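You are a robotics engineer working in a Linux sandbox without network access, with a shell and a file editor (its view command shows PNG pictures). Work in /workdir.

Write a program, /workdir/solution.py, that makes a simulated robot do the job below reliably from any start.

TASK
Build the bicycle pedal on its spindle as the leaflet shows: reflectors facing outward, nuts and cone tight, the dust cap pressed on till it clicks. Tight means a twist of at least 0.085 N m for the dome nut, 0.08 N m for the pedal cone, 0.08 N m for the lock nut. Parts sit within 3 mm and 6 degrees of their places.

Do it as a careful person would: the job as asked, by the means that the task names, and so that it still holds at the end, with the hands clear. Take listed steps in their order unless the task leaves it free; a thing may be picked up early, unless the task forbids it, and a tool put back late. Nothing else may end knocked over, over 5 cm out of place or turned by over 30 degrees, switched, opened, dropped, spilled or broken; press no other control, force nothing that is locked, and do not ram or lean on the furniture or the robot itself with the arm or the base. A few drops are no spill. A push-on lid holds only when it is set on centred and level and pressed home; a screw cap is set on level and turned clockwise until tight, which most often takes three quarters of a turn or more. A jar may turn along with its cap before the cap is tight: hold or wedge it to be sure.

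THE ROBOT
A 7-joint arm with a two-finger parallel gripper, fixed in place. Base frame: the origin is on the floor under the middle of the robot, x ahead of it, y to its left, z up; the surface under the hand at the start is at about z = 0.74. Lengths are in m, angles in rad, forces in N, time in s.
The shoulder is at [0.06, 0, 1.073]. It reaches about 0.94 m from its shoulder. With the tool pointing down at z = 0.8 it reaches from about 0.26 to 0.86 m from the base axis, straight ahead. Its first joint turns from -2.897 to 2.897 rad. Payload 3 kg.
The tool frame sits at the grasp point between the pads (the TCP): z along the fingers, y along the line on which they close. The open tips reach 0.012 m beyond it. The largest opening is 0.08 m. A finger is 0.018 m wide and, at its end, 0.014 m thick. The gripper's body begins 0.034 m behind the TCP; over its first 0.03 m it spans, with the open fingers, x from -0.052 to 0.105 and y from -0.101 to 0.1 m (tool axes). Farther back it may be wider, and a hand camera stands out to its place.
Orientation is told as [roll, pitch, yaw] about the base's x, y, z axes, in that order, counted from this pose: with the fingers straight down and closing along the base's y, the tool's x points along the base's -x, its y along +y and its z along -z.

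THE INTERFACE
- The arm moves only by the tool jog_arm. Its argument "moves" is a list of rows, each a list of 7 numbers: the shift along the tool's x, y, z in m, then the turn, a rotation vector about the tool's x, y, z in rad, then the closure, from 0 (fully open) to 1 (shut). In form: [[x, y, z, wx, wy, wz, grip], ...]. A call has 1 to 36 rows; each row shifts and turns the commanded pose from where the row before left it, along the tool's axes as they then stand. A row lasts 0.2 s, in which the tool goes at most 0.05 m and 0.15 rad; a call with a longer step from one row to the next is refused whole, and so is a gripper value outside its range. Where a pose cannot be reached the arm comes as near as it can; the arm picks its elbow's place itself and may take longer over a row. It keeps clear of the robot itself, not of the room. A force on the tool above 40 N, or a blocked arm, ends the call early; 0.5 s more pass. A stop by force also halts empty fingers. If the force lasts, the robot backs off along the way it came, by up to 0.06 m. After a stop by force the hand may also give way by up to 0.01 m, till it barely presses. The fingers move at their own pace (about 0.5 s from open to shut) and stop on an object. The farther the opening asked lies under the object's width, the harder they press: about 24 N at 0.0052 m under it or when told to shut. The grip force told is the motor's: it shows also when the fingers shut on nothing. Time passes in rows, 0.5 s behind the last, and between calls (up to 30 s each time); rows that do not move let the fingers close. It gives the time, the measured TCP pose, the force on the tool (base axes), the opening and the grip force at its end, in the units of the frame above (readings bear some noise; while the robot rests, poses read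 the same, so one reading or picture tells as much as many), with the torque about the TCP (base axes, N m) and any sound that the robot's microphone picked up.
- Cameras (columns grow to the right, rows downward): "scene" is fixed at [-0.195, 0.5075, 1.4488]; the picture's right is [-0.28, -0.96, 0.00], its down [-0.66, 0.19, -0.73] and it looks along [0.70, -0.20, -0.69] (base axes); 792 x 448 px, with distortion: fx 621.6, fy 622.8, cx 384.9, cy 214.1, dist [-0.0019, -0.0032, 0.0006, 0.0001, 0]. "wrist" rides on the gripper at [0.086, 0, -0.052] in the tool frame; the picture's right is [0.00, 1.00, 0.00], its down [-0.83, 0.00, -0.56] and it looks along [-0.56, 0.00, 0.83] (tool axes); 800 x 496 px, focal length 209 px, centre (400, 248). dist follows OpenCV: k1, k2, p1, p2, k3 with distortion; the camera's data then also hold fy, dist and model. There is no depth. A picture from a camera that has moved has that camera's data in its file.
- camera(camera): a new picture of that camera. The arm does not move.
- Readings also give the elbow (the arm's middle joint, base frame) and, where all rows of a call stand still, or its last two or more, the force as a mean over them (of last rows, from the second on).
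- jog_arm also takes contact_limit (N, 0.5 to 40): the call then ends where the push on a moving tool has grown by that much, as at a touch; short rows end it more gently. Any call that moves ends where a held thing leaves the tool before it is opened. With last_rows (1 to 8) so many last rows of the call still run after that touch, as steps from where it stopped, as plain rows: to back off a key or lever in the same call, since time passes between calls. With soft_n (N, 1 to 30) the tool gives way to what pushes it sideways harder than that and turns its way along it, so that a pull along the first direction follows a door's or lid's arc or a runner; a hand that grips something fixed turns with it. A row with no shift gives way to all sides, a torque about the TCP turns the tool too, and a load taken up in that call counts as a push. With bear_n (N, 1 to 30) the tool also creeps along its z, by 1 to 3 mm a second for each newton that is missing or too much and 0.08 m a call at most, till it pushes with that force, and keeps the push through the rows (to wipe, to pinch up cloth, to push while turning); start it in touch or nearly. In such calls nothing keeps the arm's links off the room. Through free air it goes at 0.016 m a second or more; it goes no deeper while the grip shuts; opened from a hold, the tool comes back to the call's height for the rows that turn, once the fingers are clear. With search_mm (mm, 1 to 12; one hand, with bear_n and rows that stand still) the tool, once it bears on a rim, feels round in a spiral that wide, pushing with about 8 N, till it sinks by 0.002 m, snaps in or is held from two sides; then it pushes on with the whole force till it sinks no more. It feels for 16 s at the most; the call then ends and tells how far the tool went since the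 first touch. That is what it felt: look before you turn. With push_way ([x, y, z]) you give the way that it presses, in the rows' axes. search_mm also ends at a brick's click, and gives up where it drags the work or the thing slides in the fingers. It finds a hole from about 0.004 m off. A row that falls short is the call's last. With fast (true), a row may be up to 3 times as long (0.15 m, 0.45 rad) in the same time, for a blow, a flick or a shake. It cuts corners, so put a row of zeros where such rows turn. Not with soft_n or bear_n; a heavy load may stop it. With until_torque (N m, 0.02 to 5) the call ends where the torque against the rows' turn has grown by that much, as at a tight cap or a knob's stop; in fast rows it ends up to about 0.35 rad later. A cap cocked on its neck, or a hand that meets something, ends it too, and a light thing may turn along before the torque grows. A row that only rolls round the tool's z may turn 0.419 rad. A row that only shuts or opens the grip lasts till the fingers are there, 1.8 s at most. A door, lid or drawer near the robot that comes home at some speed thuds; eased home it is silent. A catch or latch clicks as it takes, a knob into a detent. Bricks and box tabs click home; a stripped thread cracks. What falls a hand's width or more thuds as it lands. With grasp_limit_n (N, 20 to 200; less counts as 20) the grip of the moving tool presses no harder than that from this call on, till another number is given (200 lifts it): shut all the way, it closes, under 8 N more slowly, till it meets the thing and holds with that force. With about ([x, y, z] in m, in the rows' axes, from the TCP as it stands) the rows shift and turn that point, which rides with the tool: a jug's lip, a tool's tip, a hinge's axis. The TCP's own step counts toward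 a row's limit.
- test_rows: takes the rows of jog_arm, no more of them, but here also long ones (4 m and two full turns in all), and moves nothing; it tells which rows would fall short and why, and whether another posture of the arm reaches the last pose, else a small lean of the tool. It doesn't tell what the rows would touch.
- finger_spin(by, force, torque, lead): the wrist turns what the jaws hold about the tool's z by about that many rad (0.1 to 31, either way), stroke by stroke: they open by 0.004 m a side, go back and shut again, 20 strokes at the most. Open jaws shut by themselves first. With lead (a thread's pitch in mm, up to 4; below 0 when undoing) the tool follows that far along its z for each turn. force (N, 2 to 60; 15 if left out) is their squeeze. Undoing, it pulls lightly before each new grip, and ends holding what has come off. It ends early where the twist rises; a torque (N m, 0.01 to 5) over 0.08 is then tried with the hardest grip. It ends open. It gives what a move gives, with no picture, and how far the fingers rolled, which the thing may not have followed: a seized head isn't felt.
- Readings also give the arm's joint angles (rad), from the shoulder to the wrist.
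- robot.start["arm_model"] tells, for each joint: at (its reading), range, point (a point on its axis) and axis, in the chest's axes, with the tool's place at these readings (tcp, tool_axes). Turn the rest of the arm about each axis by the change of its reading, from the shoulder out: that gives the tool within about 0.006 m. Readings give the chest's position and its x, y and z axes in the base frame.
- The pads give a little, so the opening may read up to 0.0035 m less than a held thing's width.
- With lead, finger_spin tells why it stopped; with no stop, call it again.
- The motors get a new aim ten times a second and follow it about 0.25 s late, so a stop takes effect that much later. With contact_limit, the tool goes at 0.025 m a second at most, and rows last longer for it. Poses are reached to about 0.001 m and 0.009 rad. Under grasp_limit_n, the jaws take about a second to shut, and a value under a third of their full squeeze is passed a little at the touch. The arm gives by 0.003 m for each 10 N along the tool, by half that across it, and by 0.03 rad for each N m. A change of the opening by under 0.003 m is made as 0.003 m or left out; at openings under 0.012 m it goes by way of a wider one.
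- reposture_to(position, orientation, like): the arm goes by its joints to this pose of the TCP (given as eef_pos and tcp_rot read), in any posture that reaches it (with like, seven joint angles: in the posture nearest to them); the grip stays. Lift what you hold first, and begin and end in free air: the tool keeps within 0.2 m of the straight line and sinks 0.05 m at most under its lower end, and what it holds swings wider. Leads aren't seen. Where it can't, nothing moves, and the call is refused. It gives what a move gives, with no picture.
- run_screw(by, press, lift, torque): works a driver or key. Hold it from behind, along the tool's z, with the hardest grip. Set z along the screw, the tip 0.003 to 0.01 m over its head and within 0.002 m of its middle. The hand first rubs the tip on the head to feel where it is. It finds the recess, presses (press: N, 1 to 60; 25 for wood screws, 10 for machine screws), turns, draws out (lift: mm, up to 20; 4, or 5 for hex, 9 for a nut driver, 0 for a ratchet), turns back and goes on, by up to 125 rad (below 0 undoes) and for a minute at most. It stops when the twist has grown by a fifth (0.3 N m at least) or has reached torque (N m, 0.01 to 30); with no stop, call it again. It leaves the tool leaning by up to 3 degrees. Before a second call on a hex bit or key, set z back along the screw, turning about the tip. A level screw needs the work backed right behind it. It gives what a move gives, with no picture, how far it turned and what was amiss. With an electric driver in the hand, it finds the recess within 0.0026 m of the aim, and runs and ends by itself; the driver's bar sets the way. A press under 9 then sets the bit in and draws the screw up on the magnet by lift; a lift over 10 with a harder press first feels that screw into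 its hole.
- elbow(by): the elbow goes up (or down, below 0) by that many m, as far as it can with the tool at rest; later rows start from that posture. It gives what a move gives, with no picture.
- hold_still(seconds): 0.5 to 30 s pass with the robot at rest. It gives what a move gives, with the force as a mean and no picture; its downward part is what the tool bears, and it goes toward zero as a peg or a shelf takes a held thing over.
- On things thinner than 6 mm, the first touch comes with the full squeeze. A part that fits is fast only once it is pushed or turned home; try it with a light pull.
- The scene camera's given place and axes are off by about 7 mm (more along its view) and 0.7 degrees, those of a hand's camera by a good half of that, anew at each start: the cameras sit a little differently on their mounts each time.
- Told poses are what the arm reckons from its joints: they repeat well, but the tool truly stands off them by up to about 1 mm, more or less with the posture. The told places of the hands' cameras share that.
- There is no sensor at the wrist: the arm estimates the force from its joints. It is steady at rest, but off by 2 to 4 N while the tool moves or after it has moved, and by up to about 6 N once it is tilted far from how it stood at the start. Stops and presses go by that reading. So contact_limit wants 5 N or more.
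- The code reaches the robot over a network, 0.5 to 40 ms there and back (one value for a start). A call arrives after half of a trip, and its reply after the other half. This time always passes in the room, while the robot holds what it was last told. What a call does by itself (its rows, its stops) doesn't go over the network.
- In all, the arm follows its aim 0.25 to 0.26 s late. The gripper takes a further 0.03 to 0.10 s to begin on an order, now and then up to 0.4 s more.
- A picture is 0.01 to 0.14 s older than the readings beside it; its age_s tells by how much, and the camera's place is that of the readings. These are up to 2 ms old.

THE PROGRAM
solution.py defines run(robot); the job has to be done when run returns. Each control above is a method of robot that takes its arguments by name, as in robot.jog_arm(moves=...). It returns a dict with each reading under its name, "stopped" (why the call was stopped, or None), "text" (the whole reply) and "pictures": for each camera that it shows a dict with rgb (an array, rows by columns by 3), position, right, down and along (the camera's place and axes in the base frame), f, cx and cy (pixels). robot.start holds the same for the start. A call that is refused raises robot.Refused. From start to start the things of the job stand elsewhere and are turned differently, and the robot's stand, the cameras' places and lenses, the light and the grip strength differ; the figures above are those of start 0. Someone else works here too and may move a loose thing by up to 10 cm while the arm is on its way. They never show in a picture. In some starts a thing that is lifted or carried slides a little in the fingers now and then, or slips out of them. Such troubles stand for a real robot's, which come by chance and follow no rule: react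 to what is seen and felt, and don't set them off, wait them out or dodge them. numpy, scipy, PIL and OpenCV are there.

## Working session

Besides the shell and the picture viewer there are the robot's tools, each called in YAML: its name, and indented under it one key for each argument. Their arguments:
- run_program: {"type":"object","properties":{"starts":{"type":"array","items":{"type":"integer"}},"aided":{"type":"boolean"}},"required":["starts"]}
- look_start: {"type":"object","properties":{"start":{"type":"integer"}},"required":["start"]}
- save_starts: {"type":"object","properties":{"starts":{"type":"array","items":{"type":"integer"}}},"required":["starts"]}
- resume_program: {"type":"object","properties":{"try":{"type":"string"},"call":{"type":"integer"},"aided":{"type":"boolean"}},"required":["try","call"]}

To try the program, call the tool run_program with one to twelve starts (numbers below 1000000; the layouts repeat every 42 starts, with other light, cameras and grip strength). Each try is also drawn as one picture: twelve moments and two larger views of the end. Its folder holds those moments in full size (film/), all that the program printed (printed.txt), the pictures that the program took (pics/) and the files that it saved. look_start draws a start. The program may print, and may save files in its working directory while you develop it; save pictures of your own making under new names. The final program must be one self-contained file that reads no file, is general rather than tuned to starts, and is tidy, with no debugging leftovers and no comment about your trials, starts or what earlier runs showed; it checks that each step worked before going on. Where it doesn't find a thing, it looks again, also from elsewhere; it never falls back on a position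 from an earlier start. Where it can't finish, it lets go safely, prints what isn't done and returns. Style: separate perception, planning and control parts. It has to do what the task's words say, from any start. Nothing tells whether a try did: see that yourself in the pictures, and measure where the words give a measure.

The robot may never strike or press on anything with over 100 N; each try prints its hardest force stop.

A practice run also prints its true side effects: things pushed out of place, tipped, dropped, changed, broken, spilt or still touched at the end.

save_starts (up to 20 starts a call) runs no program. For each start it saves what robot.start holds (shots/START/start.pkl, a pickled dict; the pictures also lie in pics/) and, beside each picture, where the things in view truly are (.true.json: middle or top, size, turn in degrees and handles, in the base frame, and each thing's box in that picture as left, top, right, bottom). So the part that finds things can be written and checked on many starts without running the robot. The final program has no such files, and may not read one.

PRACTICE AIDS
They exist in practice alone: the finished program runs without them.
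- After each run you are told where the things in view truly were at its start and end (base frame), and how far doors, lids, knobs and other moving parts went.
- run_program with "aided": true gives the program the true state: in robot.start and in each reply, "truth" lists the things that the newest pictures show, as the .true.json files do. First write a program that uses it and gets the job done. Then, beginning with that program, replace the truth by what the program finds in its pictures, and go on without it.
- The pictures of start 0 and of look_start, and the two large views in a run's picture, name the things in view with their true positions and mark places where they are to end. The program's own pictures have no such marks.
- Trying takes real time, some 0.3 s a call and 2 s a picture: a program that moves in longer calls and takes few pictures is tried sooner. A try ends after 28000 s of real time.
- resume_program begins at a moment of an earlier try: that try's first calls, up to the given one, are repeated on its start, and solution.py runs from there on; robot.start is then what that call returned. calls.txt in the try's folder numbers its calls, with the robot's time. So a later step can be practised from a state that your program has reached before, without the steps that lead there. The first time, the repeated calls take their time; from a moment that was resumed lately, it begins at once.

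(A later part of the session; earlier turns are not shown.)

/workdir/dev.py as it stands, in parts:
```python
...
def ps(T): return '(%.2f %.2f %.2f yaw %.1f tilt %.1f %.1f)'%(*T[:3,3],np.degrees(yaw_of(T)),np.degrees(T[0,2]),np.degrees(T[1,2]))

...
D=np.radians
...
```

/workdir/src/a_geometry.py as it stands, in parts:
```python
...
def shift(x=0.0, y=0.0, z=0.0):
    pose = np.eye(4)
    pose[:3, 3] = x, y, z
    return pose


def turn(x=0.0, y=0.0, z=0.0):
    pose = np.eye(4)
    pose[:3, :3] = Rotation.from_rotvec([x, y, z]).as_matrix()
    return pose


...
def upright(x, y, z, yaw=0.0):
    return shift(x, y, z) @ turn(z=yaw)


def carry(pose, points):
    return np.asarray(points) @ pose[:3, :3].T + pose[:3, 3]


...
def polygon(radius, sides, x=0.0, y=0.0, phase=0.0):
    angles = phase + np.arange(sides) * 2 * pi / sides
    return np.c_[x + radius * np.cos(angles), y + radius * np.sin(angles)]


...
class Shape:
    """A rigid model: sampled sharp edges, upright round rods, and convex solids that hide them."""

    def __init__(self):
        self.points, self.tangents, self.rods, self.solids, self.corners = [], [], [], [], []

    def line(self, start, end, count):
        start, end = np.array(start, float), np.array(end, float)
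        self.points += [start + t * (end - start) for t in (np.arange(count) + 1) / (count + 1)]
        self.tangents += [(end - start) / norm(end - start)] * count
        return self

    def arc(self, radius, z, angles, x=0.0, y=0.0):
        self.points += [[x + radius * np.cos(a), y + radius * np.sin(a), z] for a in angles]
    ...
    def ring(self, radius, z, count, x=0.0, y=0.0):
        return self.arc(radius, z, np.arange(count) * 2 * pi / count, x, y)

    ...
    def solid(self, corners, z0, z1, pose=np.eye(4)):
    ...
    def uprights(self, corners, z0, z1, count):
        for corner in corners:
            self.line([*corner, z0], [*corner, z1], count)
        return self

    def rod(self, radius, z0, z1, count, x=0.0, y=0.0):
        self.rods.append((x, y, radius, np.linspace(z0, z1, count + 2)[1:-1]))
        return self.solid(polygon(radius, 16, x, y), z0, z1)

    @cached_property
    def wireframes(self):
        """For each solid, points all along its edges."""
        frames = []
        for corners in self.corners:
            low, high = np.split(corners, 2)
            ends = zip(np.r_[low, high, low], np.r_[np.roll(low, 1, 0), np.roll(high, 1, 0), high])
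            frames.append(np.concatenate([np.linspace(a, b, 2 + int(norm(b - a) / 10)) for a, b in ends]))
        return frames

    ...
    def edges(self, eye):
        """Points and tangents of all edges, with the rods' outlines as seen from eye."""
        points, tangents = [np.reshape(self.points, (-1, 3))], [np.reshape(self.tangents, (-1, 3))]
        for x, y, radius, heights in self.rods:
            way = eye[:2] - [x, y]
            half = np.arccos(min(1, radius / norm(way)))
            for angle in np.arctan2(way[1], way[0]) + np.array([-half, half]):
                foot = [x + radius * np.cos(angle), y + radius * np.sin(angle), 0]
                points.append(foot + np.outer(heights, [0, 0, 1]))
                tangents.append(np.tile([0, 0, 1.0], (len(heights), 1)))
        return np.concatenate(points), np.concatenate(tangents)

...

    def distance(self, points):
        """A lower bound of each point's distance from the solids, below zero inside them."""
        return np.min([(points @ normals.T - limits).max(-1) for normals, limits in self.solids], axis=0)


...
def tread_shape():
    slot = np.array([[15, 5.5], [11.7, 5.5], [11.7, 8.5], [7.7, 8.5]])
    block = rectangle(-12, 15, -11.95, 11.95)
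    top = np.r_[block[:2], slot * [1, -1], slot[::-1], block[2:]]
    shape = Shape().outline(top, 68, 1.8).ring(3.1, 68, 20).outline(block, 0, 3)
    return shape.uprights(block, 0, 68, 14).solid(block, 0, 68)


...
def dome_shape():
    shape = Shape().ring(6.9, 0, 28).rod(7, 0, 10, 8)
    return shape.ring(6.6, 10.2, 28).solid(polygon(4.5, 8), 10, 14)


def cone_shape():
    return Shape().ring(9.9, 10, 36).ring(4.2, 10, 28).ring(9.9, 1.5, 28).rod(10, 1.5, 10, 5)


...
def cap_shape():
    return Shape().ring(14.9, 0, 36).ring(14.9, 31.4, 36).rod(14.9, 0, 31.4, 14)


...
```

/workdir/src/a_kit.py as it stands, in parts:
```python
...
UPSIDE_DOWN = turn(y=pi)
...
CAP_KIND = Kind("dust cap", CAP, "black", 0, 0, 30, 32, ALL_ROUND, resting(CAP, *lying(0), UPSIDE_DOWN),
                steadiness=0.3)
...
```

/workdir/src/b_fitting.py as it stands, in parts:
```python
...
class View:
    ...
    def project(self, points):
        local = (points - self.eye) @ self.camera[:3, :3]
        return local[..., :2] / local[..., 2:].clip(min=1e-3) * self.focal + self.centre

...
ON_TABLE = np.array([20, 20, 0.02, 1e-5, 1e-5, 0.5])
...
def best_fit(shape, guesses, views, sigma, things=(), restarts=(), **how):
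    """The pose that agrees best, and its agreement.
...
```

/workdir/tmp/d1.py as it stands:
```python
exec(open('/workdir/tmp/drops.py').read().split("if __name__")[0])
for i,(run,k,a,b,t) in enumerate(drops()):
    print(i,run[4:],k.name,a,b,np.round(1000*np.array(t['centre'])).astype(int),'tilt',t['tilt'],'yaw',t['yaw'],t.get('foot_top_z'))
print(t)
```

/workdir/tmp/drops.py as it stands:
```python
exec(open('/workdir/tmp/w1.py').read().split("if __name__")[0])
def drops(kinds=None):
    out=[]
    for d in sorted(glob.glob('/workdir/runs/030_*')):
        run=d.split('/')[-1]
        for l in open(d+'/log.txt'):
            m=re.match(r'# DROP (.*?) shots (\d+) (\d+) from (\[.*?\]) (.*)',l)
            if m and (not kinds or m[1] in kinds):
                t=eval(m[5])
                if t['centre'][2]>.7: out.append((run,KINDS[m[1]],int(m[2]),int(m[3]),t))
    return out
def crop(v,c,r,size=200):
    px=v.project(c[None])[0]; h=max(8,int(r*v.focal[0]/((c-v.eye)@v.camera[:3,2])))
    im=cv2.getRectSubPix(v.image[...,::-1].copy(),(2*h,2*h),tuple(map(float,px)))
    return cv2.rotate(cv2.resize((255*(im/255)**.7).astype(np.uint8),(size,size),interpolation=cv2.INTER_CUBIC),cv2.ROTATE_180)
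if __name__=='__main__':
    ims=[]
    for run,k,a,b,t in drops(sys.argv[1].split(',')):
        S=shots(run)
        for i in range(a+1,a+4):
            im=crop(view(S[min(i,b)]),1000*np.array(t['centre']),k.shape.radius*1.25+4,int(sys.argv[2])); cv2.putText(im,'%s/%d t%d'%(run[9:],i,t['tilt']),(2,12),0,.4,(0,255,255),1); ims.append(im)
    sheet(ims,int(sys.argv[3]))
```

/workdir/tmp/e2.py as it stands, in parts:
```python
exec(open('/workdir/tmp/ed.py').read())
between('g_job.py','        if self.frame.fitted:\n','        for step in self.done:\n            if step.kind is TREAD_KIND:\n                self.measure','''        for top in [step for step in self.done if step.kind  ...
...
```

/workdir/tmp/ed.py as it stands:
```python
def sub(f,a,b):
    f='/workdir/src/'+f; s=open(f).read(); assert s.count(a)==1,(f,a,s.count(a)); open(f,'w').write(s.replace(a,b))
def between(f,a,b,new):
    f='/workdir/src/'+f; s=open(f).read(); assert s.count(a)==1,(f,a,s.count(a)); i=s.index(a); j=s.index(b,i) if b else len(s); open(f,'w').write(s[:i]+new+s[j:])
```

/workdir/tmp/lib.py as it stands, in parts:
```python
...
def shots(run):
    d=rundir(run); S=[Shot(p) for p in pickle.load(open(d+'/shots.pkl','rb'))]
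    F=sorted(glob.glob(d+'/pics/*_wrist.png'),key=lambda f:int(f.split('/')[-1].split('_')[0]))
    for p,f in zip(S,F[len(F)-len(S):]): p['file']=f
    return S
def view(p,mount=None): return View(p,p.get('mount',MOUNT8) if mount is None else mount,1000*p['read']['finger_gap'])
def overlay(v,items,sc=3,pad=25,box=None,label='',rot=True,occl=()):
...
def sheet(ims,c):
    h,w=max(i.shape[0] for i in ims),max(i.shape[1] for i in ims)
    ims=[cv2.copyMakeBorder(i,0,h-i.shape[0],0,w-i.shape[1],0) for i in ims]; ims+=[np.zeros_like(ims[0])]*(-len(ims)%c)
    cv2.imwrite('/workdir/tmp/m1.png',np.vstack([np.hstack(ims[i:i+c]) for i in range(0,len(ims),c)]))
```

```bash
cd /workdir && python3 - <<'EOF'
s=open('tmp/w1.py').read().split("if __name__")[0]+open('tmp/drops.py').read().split('\n',1)[1].split("\nif __name__")[0]
open('tmp/lib2.py','w').write(s+'\n')
EOF
sed -i '1s/.*/exec(open("\/workdir\/tmp\/lib2.py").read())/' tmp/d1.py; python3 tmp/d1.py
```

```text
0 start13 reflector 20 23 [591 561 743] tilt 90 yaw -90.0 [0.74, 0.746]
1 start13 lock nut 27 30 [445 430 744] tilt 0 yaw 70.0 [0.74, 0.748]
2 start13 reflector 34 37 [613 452 753] tilt 90 yaw -34.0 [0.75, 0.756]
3 start13 tread 41 44 [439 471 753] tilt 90 yaw -88.0 [0.74, 0.767]
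4 start13 ball race 48 51 [551 521 768] tilt 0 yaw -69.0 [0.766, 0.771]
5 start13 ball race 55 58 [573 426 755] tilt 17 yaw -32.0 [0.749, 0.761]
6 start13 dome nut 62 65 [396 590 747] tilt 0 yaw 8.0 [0.74, 0.755]
7 start13 frame 69 72 [299 854 782] tilt 0 yaw 136.0 [0.74, 0.824]
8 start13 cone 76 79 [465 609 884] tilt 32 yaw -39.0 [0.872, 0.896]
9 start14 reflector 13 16 [363 498 750] tilt 104 yaw 57.0 [0.74, 0.76]
10 start14 tread 20 23 [511 637 753] tilt 90 yaw -164.0 [0.74, 0.767]
11 start14 dome nut 27 30 [344 564 776] tilt 90 yaw -158.0 [0.767, 0.786]
12 start14 cone 34 37 [313 525 745] tilt 0 yaw -14.0 [0.74, 0.75]
13 start14 tread 41 44 [339 465 752] tilt 90 yaw -132.0 [0.74, 0.764]
14 start14 frame 48 51 [347 735 754] tilt 92 yaw 1.0 [0.733, 0.775]
15 start14 reflector 55 58 [373 497 750] tilt 105 yaw 50.0 [0.74, 0.761]
16 start14 ball race 62 65 [426 641 742] tilt 180 yaw -26.0 [0.74, 0.745]
17 start14 lock nut 69 72 [357 558 778] tilt 49 yaw 0.0 [0.77, 0.786]
18 start14 ball race 76 79 [499 415 752] tilt 180 yaw 87.0 [0.75, 0.755]
19 start15 tread 13 16 [ 596 -515  753] tilt 90 yaw -46.0 [0.74, 0.767]
20 start15 tread 20 23 [ 817 -282  753] tilt 90 yaw 20.0 [0.74, 0.767]
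21 start15 frame 28 31 [ 745 -149  759] tilt 100 yaw 158.0 [0.732, 0.786]
22 start15 ball race 35 38 [ 466 -460  752] tilt 0 yaw -104.0 [0.75, 0.755]
23 start15 reflector 42 45 [ 565 -310  743] tilt 90 yaw -162.0 [0.74, 0.746]
24 start15 reflector 49 52 [ 410 -514  769] tilt 90 yaw -67.0 [0.766, 0.772]
25 start15 cone 56 59 [ 631 -279  749] tilt 90 yaw 144.0 [0.736, 0.762]
26 start15 dust cap 63 66 [ 715 -366  757] tilt 180 yaw 138.0 [0.74, 0.775]
27 start15 dome nut 70 73 [ 654 -546  746] tilt 90 yaw -1.0 [0.737, 0.756]
28 start15 dome nut 77 80 [ 649 -428  747] tilt 0 yaw -80.0 [0.74, 0.755]
29 start15 ball race 84 87 [ 426 -576  752] tilt 180 yaw 53.0 [0.75, 0.755]
30 start17 frame 13 16 [253 616 754] tilt 92 yaw -111.0 [0.733, 0.775]
31 start17 tread 20 23 [494 474 758] tilt 80 yaw 10.0 [0.74, 0.776]
32 start17 reflector 27 30 [469 454 749] tilt 102 yaw -65.0 [0.74, 0.759]
33 start17 tread 34 37 [349 407 774] tilt 0 yaw -25.0 [0.74, 0.808]
34 start17 dome nut 41 44 [308 563 746] tilt 90 yaw 163.0 [0.737, 0.756]
35 start17 dust cap 48 51 [584 128 755] tilt 90 yaw -162.0 [0.736, 0.774]
36 start17 reflector 57 60 [440 401 749] tilt 99 yaw -155.0 [0.74, 0.757]
37 start17 ball race 64 67 [535 283 752] tilt 180 yaw -16.0 [0.75, 0.755]
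38 start17 lock nut 71 74 [359 532 747] tilt 90 yaw -81.0 [0.736, 0.758]
39 start17 end plate 78 81 [427 459 767] tilt 47 yaw -110.0 [0.737, 0.796]
40 start17 ball race 85 88 [587 349 752] tilt 180 yaw -161.0 [0.75, 0.755]
41 start18 reflector 13 16 [337 595 751] tilt 76 yaw -45.0 [0.74, 0.762]
42 start18 reflector 20 23 [227 544 743] tilt 90 yaw 176.0 [0.74, 0.746]
43 start18 ball race 27 30 [331 570 742] tilt 0 yaw 16.0 [0.74, 0.745]
44 start18 frame 34 37 [131 940 755] tilt 95 yaw 133.0 [0.729, 0.781]
45 start18 lock nut 41 44 [302 630 774] tilt 0 yaw 45.0 [0.77, 0.778]
46 start18 tread 48 51 [504 622 752] tilt 90 yaw -88.0 [0.74, 0.764]
47 start18 ball race 55 58 [485 523 752] tilt 180 yaw -17.0 [0.75, 0.755]
48 start18 tread 62 65 [335 586 767] tilt 73 yaw -53.0 [0.742, 0.791]
49 start18 end plate 71 74 [354 561 771] tilt 25 yaw -41.0 [0.75, 0.791]
50 start18 dome nut 78 81 [175 524 747] tilt 0 yaw -127.0 [0.74, 0.755]
51 start18 dust cap 85 88 [ 54 827 755] tilt 90 yaw 173.0 [0.735, 0.776]
52 start3 reflector 13 16 [455 462 743] tilt 90 yaw 77.0 [0.74, 0.746]
53 start3 tread 20 23 [386 436 768] tilt 118 yaw 116.0 [0.74, 0.796]
54 start3 dome nut 27 30 [353 481 777] tilt 0 yaw 113.0 [0.77, 0.785]
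55 start3 cone 34 37 [400 574 745] tilt 180 yaw 101.0 [0.74, 0.75]
56 start3 tread 41 44 [478 573 758] tilt 97 yaw 145.0 [0.74, 0.775]
57 start3 frame 48 51 [293 599 754] tilt 92 yaw 60.0 [0.733, 0.775]
58 start3 reflector 55 58 [285 504 750] tilt 103 yaw 12.0 [0.739, 0.761]
59 start3 ball race 62 65 [370 515 772] tilt 0 yaw -55.0 [0.77, 0.775]
{'name': 'pedal ball race', 'centre': [0.37, 0.515, 0.772], 'size': [0.019, 0.019, 0.005], 'yaw': -55.0, 'tilt': 0, 'foot_top_z': [0.77, 0.775]}
```

```bash
cd /workdir && cat > tmp/d2.py <<'EOF'
exec(open("/workdir/tmp/lib2.py").read())
DR=drops(); ims=[]
for n in map(int,sys.argv[1].split(',')):
    run,k,a,b,t=DR[n]; S=shots(run)
    for i in range(a+1,a+4):
        im=crop(view(S[min(i,b)]),1000*np.array(t['centre']),k.shape.radius*1.25+12,int(sys.argv[2])); cv2.putText(im,'%d t%d'%(n,t['tilt']),(2,12),0,.4,(0,255,255),1); ims.append(im)
sheet(ims,int(sys.argv[3]))
EOF
python3 tmp/d2.py 4,5,16,18,17,45,39,49,21,44,9,24,38,25,54,59 160 12
```

```text
(no output)
```

View /workdir/tmp/m1.png

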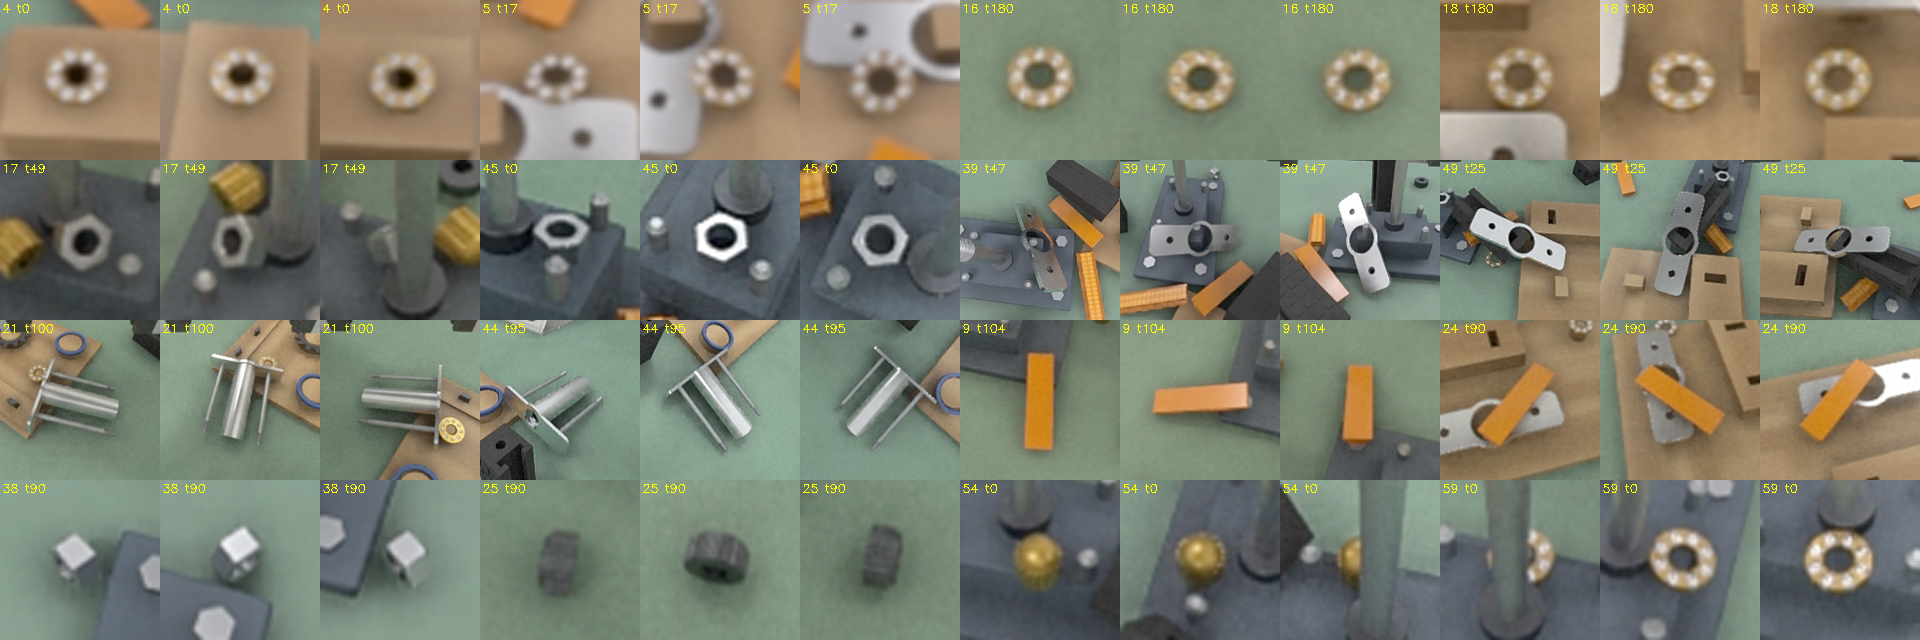

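```bash
cd /workdir && cat > tmp/d3.py <<'EOF'
exec(open("/workdir/tmp/lib2.py").read())
DR=drops(); ims=[]
for n in map(int,sys.argv[1].split(',')):
    run,k,a,b,t=DR[n]; S=shots(run)
    for i in range(a+1,a+4):
        im=crop(view(S[min(i,b)]),1000*np.array(t['centre']),k.shape.radius*1.1+2,int(sys.argv[2])); 
        im=np.clip((im.astype(float)-np.percentile(im,1))*255/(np.percentile(im,90)-np.percentile(im,1)),0,255).astype(np.uint8)
        cv2.putText(im,'%d t%d'%(n,t['tilt']),(2,12),0,.4,(0,255,255),1); ims.append(im)
sheet(ims,int(sys.argv[3]))
EOF
python3 tmp/d3.py 55,12,25,8,27,34,35,51 220 6; ls start0/pics; ls runs/031_start8 | head
```

```text
000_scene.json
000_scene.png
000_wrist.json
000_wrist.png
calls.txt
film
film.png
log.txt
pics
printed.txt
shots.pkl
solution.py
```

View /workdir/tmp/m1.png

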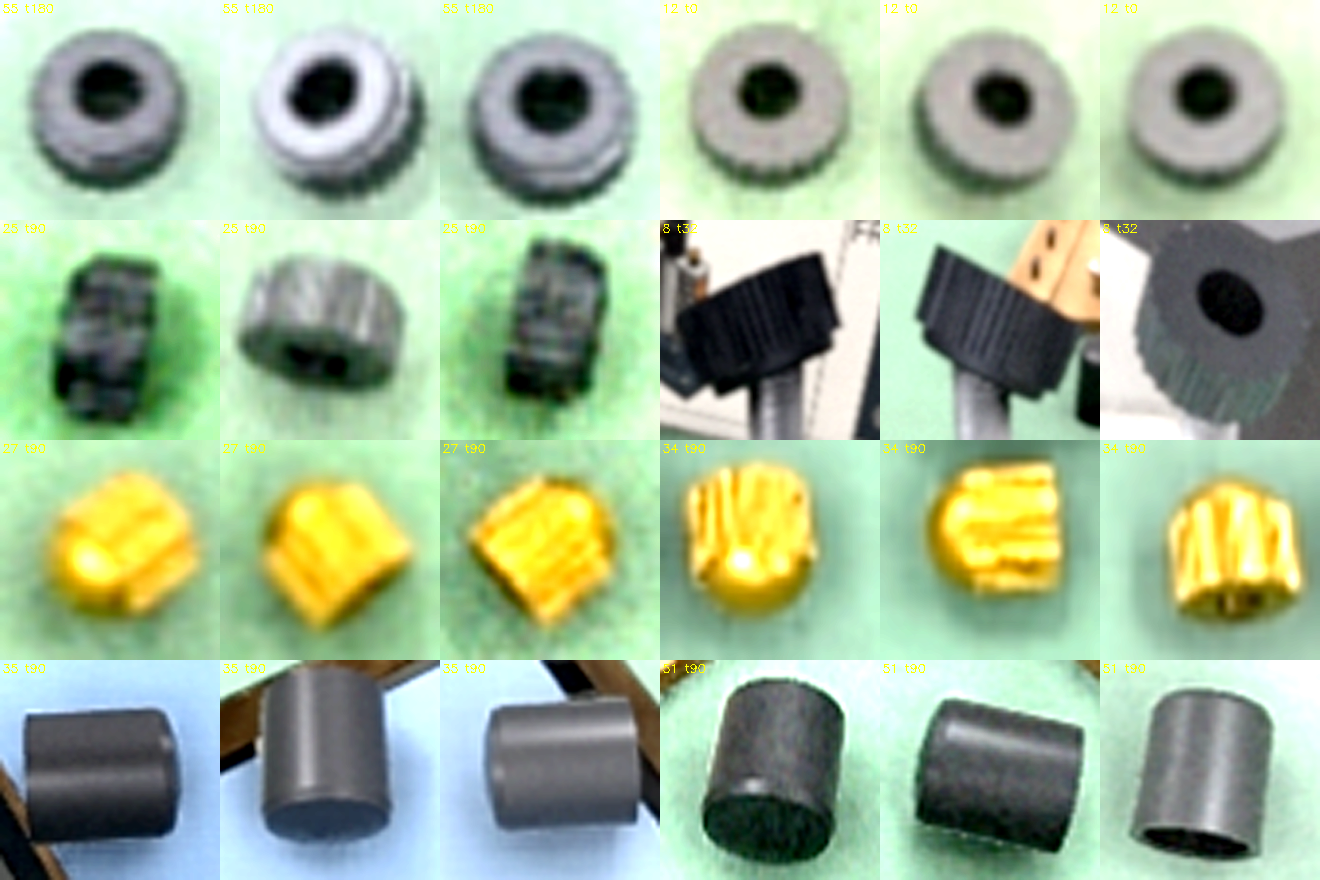

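```bash
cd /workdir && sed -i 's/np.percentile(im,90)/np.percentile(im,45)/' tmp/d3.py && python3 tmp/d3.py 3,10,13,19,20,31,46,56 220 6
```

```text
(no output)
```

View /workdir/tmp/m1.png

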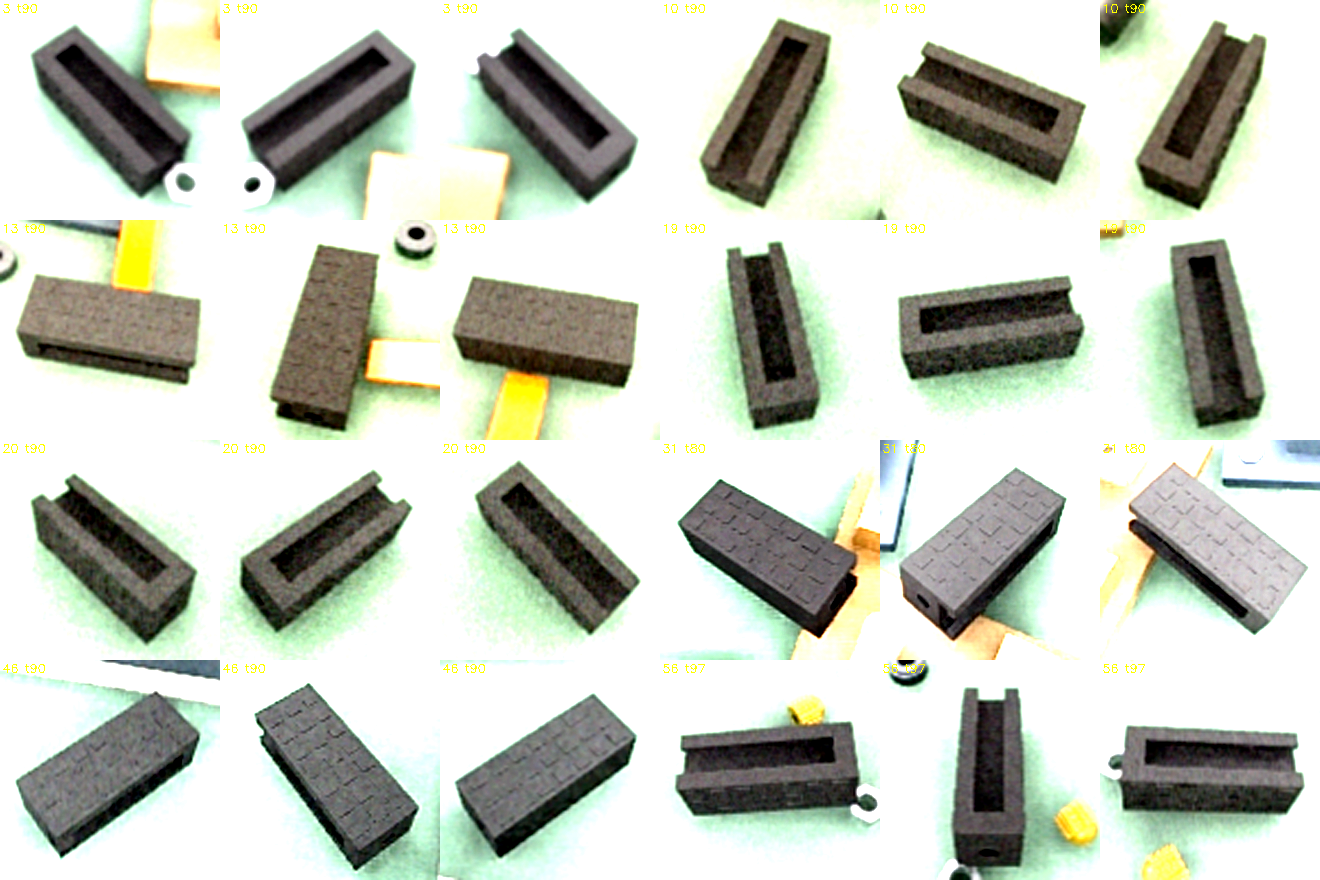

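```bash
cd /workdir && cp -r src src_032 && cat > tmp/e3.py <<'EOF'
exec(open('/workdir/tmp/ed.py').read())
f='a_geometry.py'
sub(f,'''    """A rigid model: sampled sharp edges, upright round rods, and convex solids that hide them."""

    def __init__(self):
        self.points, self.tangents, self.rods, self.solids, self.corners = [], [], [], [], []
''','''    """A rigid model: sampled sharp edges, upright round rods, balls, and convex solids that hide them."""

    def __init__(self):
        self.points, self.tangents, self.rods, self.balls, self.solids, self.corners = [], [], [], [], [], []
''')
sub(f,'''    @cached_property
    def wireframes(self):''','''    def ball(self, radius, z):
        self.balls.append((radius, np.array([0, 0, z])))
        return self

    @cached_property
    def wireframes(self):''')
sub(f,'''with the rods' outlines as seen from eye''','''with the outlines of rods and balls as seen from eye''')
between(f,'''        return np.concatenate(points), np.concatenate(tangents)''','''    def distance(self, points):''','''        for radius, centre in self.balls:
            way, *across = np.linalg.svd([eye - centre])[2]
            spokes = polygon(1, 32) @ across
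            points.append(centre + radius * spokes)
            tangents.append(np.cross(way, spokes))
        return np.concatenate(points), np.concatenate(tangents)

    def chords(self, points, way, grow=0.0):
        """For each solid: after how many times way the points enter it, and after how many they leave it."""
        for normals, limits in self.solids:
            outside, rate = points @ normals.T - limits - grow, way @ normals.T
            crossing = -outside / np.where(rate == 0, 1e-12, rate)
            yield np.where(rate < 0, crossing, -np.inf).max(-1), np.where(rate >= 0, crossing, np.inf).min(-1)

    def hides(self, points, eye, grow=-0.25):
        chords = self.chords(points, eye - points, grow)
        return np.any([enter.clip(min=0) < leave.clip(max=1) for enter, leave in chords], axis=0)

    def first_hit(self, points, way):
        """Where lines through the points first meet the shape, in multiples of way; infinite where they miss it."""
        return np.min([np.where(enter < leave, enter, np.inf) for enter, leave in self.chords(points, way)], axis=0)

''')
sub(f,'''    return shape.uprights(block, 0, 68, 14).solid(block, 0, 68)
''','''    shape.uprights([(15, -5.5), (15, 5.5)], 8, 68, 10).line([15, -5.5, 8], [15, 5.5, 8], 6)
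    return shape.uprights(block, 0, 68, 14).solid(block, 0, 68)
''')
sub(f,'''    return shape.ring(6.6, 10.2, 28).solid(polygon(4.5, 8), 10, 14)
''','''    return shape.ring(6.6, 10.2, 28).ball(6.6, 8.3).solid(polygon(4.5, 8), 10, 13).solid(polygon(1.5, 4), 13, 14.7)
''')
sub(f,'''    return Shape().ring(9.9, 10, 36).ring(4.2, 10, 28).ring(9.9, 1.5, 28).rod(10, 1.5, 10, 5)
''','''    shape = Shape().ring(9.9, 10, 36).ring(4.2, 10, 28).ring(9.9, 1.5, 28).rod(10, 1.5, 10, 5)
    return shape.ring(8.4, 0, 36).ring(4.6, 0, 28).solid(polygon(8.4, 16), 0, 1.5)
''')
sub(f,'''    return Shape().ring(14.9, 0, 36).ring(14.9, 31.4, 36).rod(14.9, 0, 31.4, 14)
''','''    shape = Shape().ring(14.9, 0, 36).ring(14.9, 31.4, 36).rod(14.9, 0, 31.4, 14)
    return shape.ring(13, 34.6, 24).solid(polygon(13, 16), 31.4, 34.6)
''')
EOF
python3 tmp/e3.py; cat > tmp/m2.py <<'EOF'
# measure ring radii/heights of cone, cap, dome from close views
exec(open("/workdir/tmp/lib2.py").read())
DR=drops(); ims=[]
def show(k,P,vs):
    for v in vs:
        c=carry(P,k.shape.middle); px=v.project(c[None])[0]; h=(k.shape.radius+3)*v.focal[0]/((c-v.eye)@v.camera[:3,2]); sc=int(150/h)
        ims.append(overlay(v,[(k.shape,P)],sc,box=np.r_[px-h,px+h].astype(int)))
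for n,rest in ((55,2),(26,2),(35,1),(34,1)):
    run,k,a,b,t=DR[n]; S=shots(run); vs=[view(S[i]) for i in range(a+1,b+1)]; c=1000*np.array(t['centre'])
    G=[upright(*c[:2],740,y)@k.rests[rest] for y in (np.arange(24)*pi/12 if rest==1 else [0])]
    P,s=best_fit(k.shape,G,vs,ON_TABLE,pivot=shift(*k.shape.middle)); print(n,ps(P),s); show(k,P,vs[:3])
sheet(ims,6)
EOF
python3 tmp/m2.py
```

```text
55 (400.09 574.74 750.00 yaw -180.0 tilt -0.0 0.0) 0.7196983092636823
26 (714.72 -365.33 774.60 yaw -180.0 tilt 0.0 0.0) 0.6486997691652374
35 (586.97 115.68 754.90 yaw 107.3 tilt -18.4 54.2) 0.5560721907609514
34 (307.99 570.73 747.00 yaw -104.5 tilt -16.2 -55.0) 0.756420294113739
```

View /workdir/tmp/m1.png

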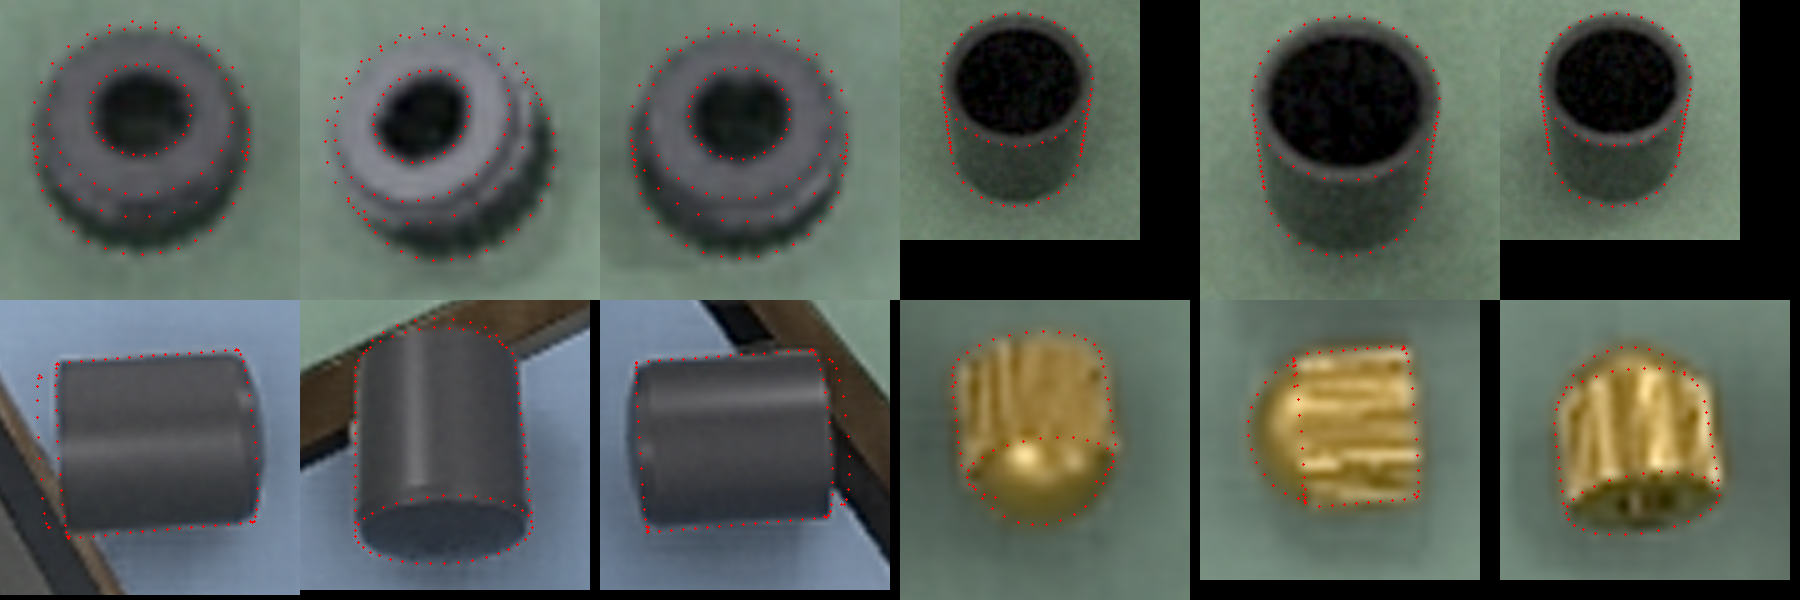

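```bash
cd /workdir && cat > tmp/m3.py <<'EOF'
exec(open("/workdir/tmp/lib2.py").read())
DR=drops()
def data(n):
    run,k,a,b,t=DR[n]; S=shots(run); return [view(S[i]) for i in range(a+1,b+1)],1000*np.array(t['centre'])
def cone(r,h): return Shape().ring(9.9, 10, 36).ring(4.2, 10, 28).ring(9.9, h, 28).rod(10, h, 10, 5).ring(r, 0, 36).ring(4.6, 0, 28).solid(polygon(r, 16), 0, h)
vs,c=data(55); vs8,c8=data(8)
for h in (1.5,2,2.5,3):
    row=[]
    for r in (7.8,8.1,8.4,8.7):
        sh=cone(r,h); P,s=best_fit(sh,[upright(*c[:2],750)@UPSIDE_DOWN],vs,ON_TABLE)
        G=[shift(*c8)@turn(z=y)@turn(y=D(32))@shift(z=-5) for y in np.arange(8)*pi/4]
        P,s2=best_fit(sh,G,vs8,[3,3,3,.2,.2,.2],pivot=shift(z=5)); row.append('%.2f/%.2f'%(s,s2))
    print(h,row)
def cap(r,z,zs): return Shape().ring(14.9, 0, 36).ring(12,0,36).ring(14.9, zs, 36).rod(14.9, 0, zs, 14).ring(r, z, 24).solid(polygon(r, 16), zs, z)
for n in (35,51):
    vs,c=data(n); sh=cap(12.5,34,31.4)
    G=[upright(*c[:2],740,y)@CAP_KIND.rests[1] for y in np.arange(24)*pi/12]
    R=sorted((best_fit(sh,[g],vs,ON_TABLE,pivot=shift(z=17)) for g in G),key=lambda r:-r[1]); P=R[0][0]; print([('%.0f'%np.degrees(np.arctan2(p[1,2],p[0,2])),round(s,2)) for p,s in R[:6]])
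    for z in (33.5,34,34.5,35):
        print(z,['%.2f'%best_fit(cap(r,z,31.4),[P],vs,ON_TABLE)[1] for r in (9,10,11,12,13,14)])
EOF
python3 tmp/m3.py
```

```text
1.5 ['0.67/0.53', '0.70/0.52', '0.72/0.51', '0.72/0.50']
2 ['0.70/0.55', '0.73/0.55', '0.75/0.54', '0.75/0.52']
2.5 ['0.72/0.53', '0.75/0.54', '0.76/0.52', '0.76/0.51']
3 ['0.72/0.53', '0.75/0.52', '0.77/0.51', '0.77/0.49']
[('-71', np.float64(0.52)), ('-71', np.float64(0.52)), ('-70', np.float64(0.52)), ('-73', np.float64(0.51)), ('109', np.float64(0.51)), ('109', np.float64(0.51))]
33.5 ['0.60', '0.60', '0.58', '0.56', '0.54', '0.54']
34 ['0.59', '0.56', '0.54', '0.53', '0.53', '0.53']
34.5 ['0.54', '0.52', '0.52', '0.52', '0.52', '0.52']
35 ['0.52', '0.52', '0.52', '0.52', '0.52', '0.53']
[('-97', np.float64(0.6)), ('-97', np.float64(0.6)), ('-97', np.float64(0.6)), ('-97', np.float64(0.6)), ('82', np.float64(0.52)), ('80', np.float64(0.51))]
33.5 ['0.60', '0.60', '0.59', '0.59', '0.62', '0.64']
34 ['0.61', '0.60', '0.59', '0.59', '0.62', '0.63']
34.5 ['0.58', '0.57', '0.58', '0.60', '0.62', '0.61']
35 ['0.57', '0.57', '0.60', '0.61', '0.60', '0.58']
```

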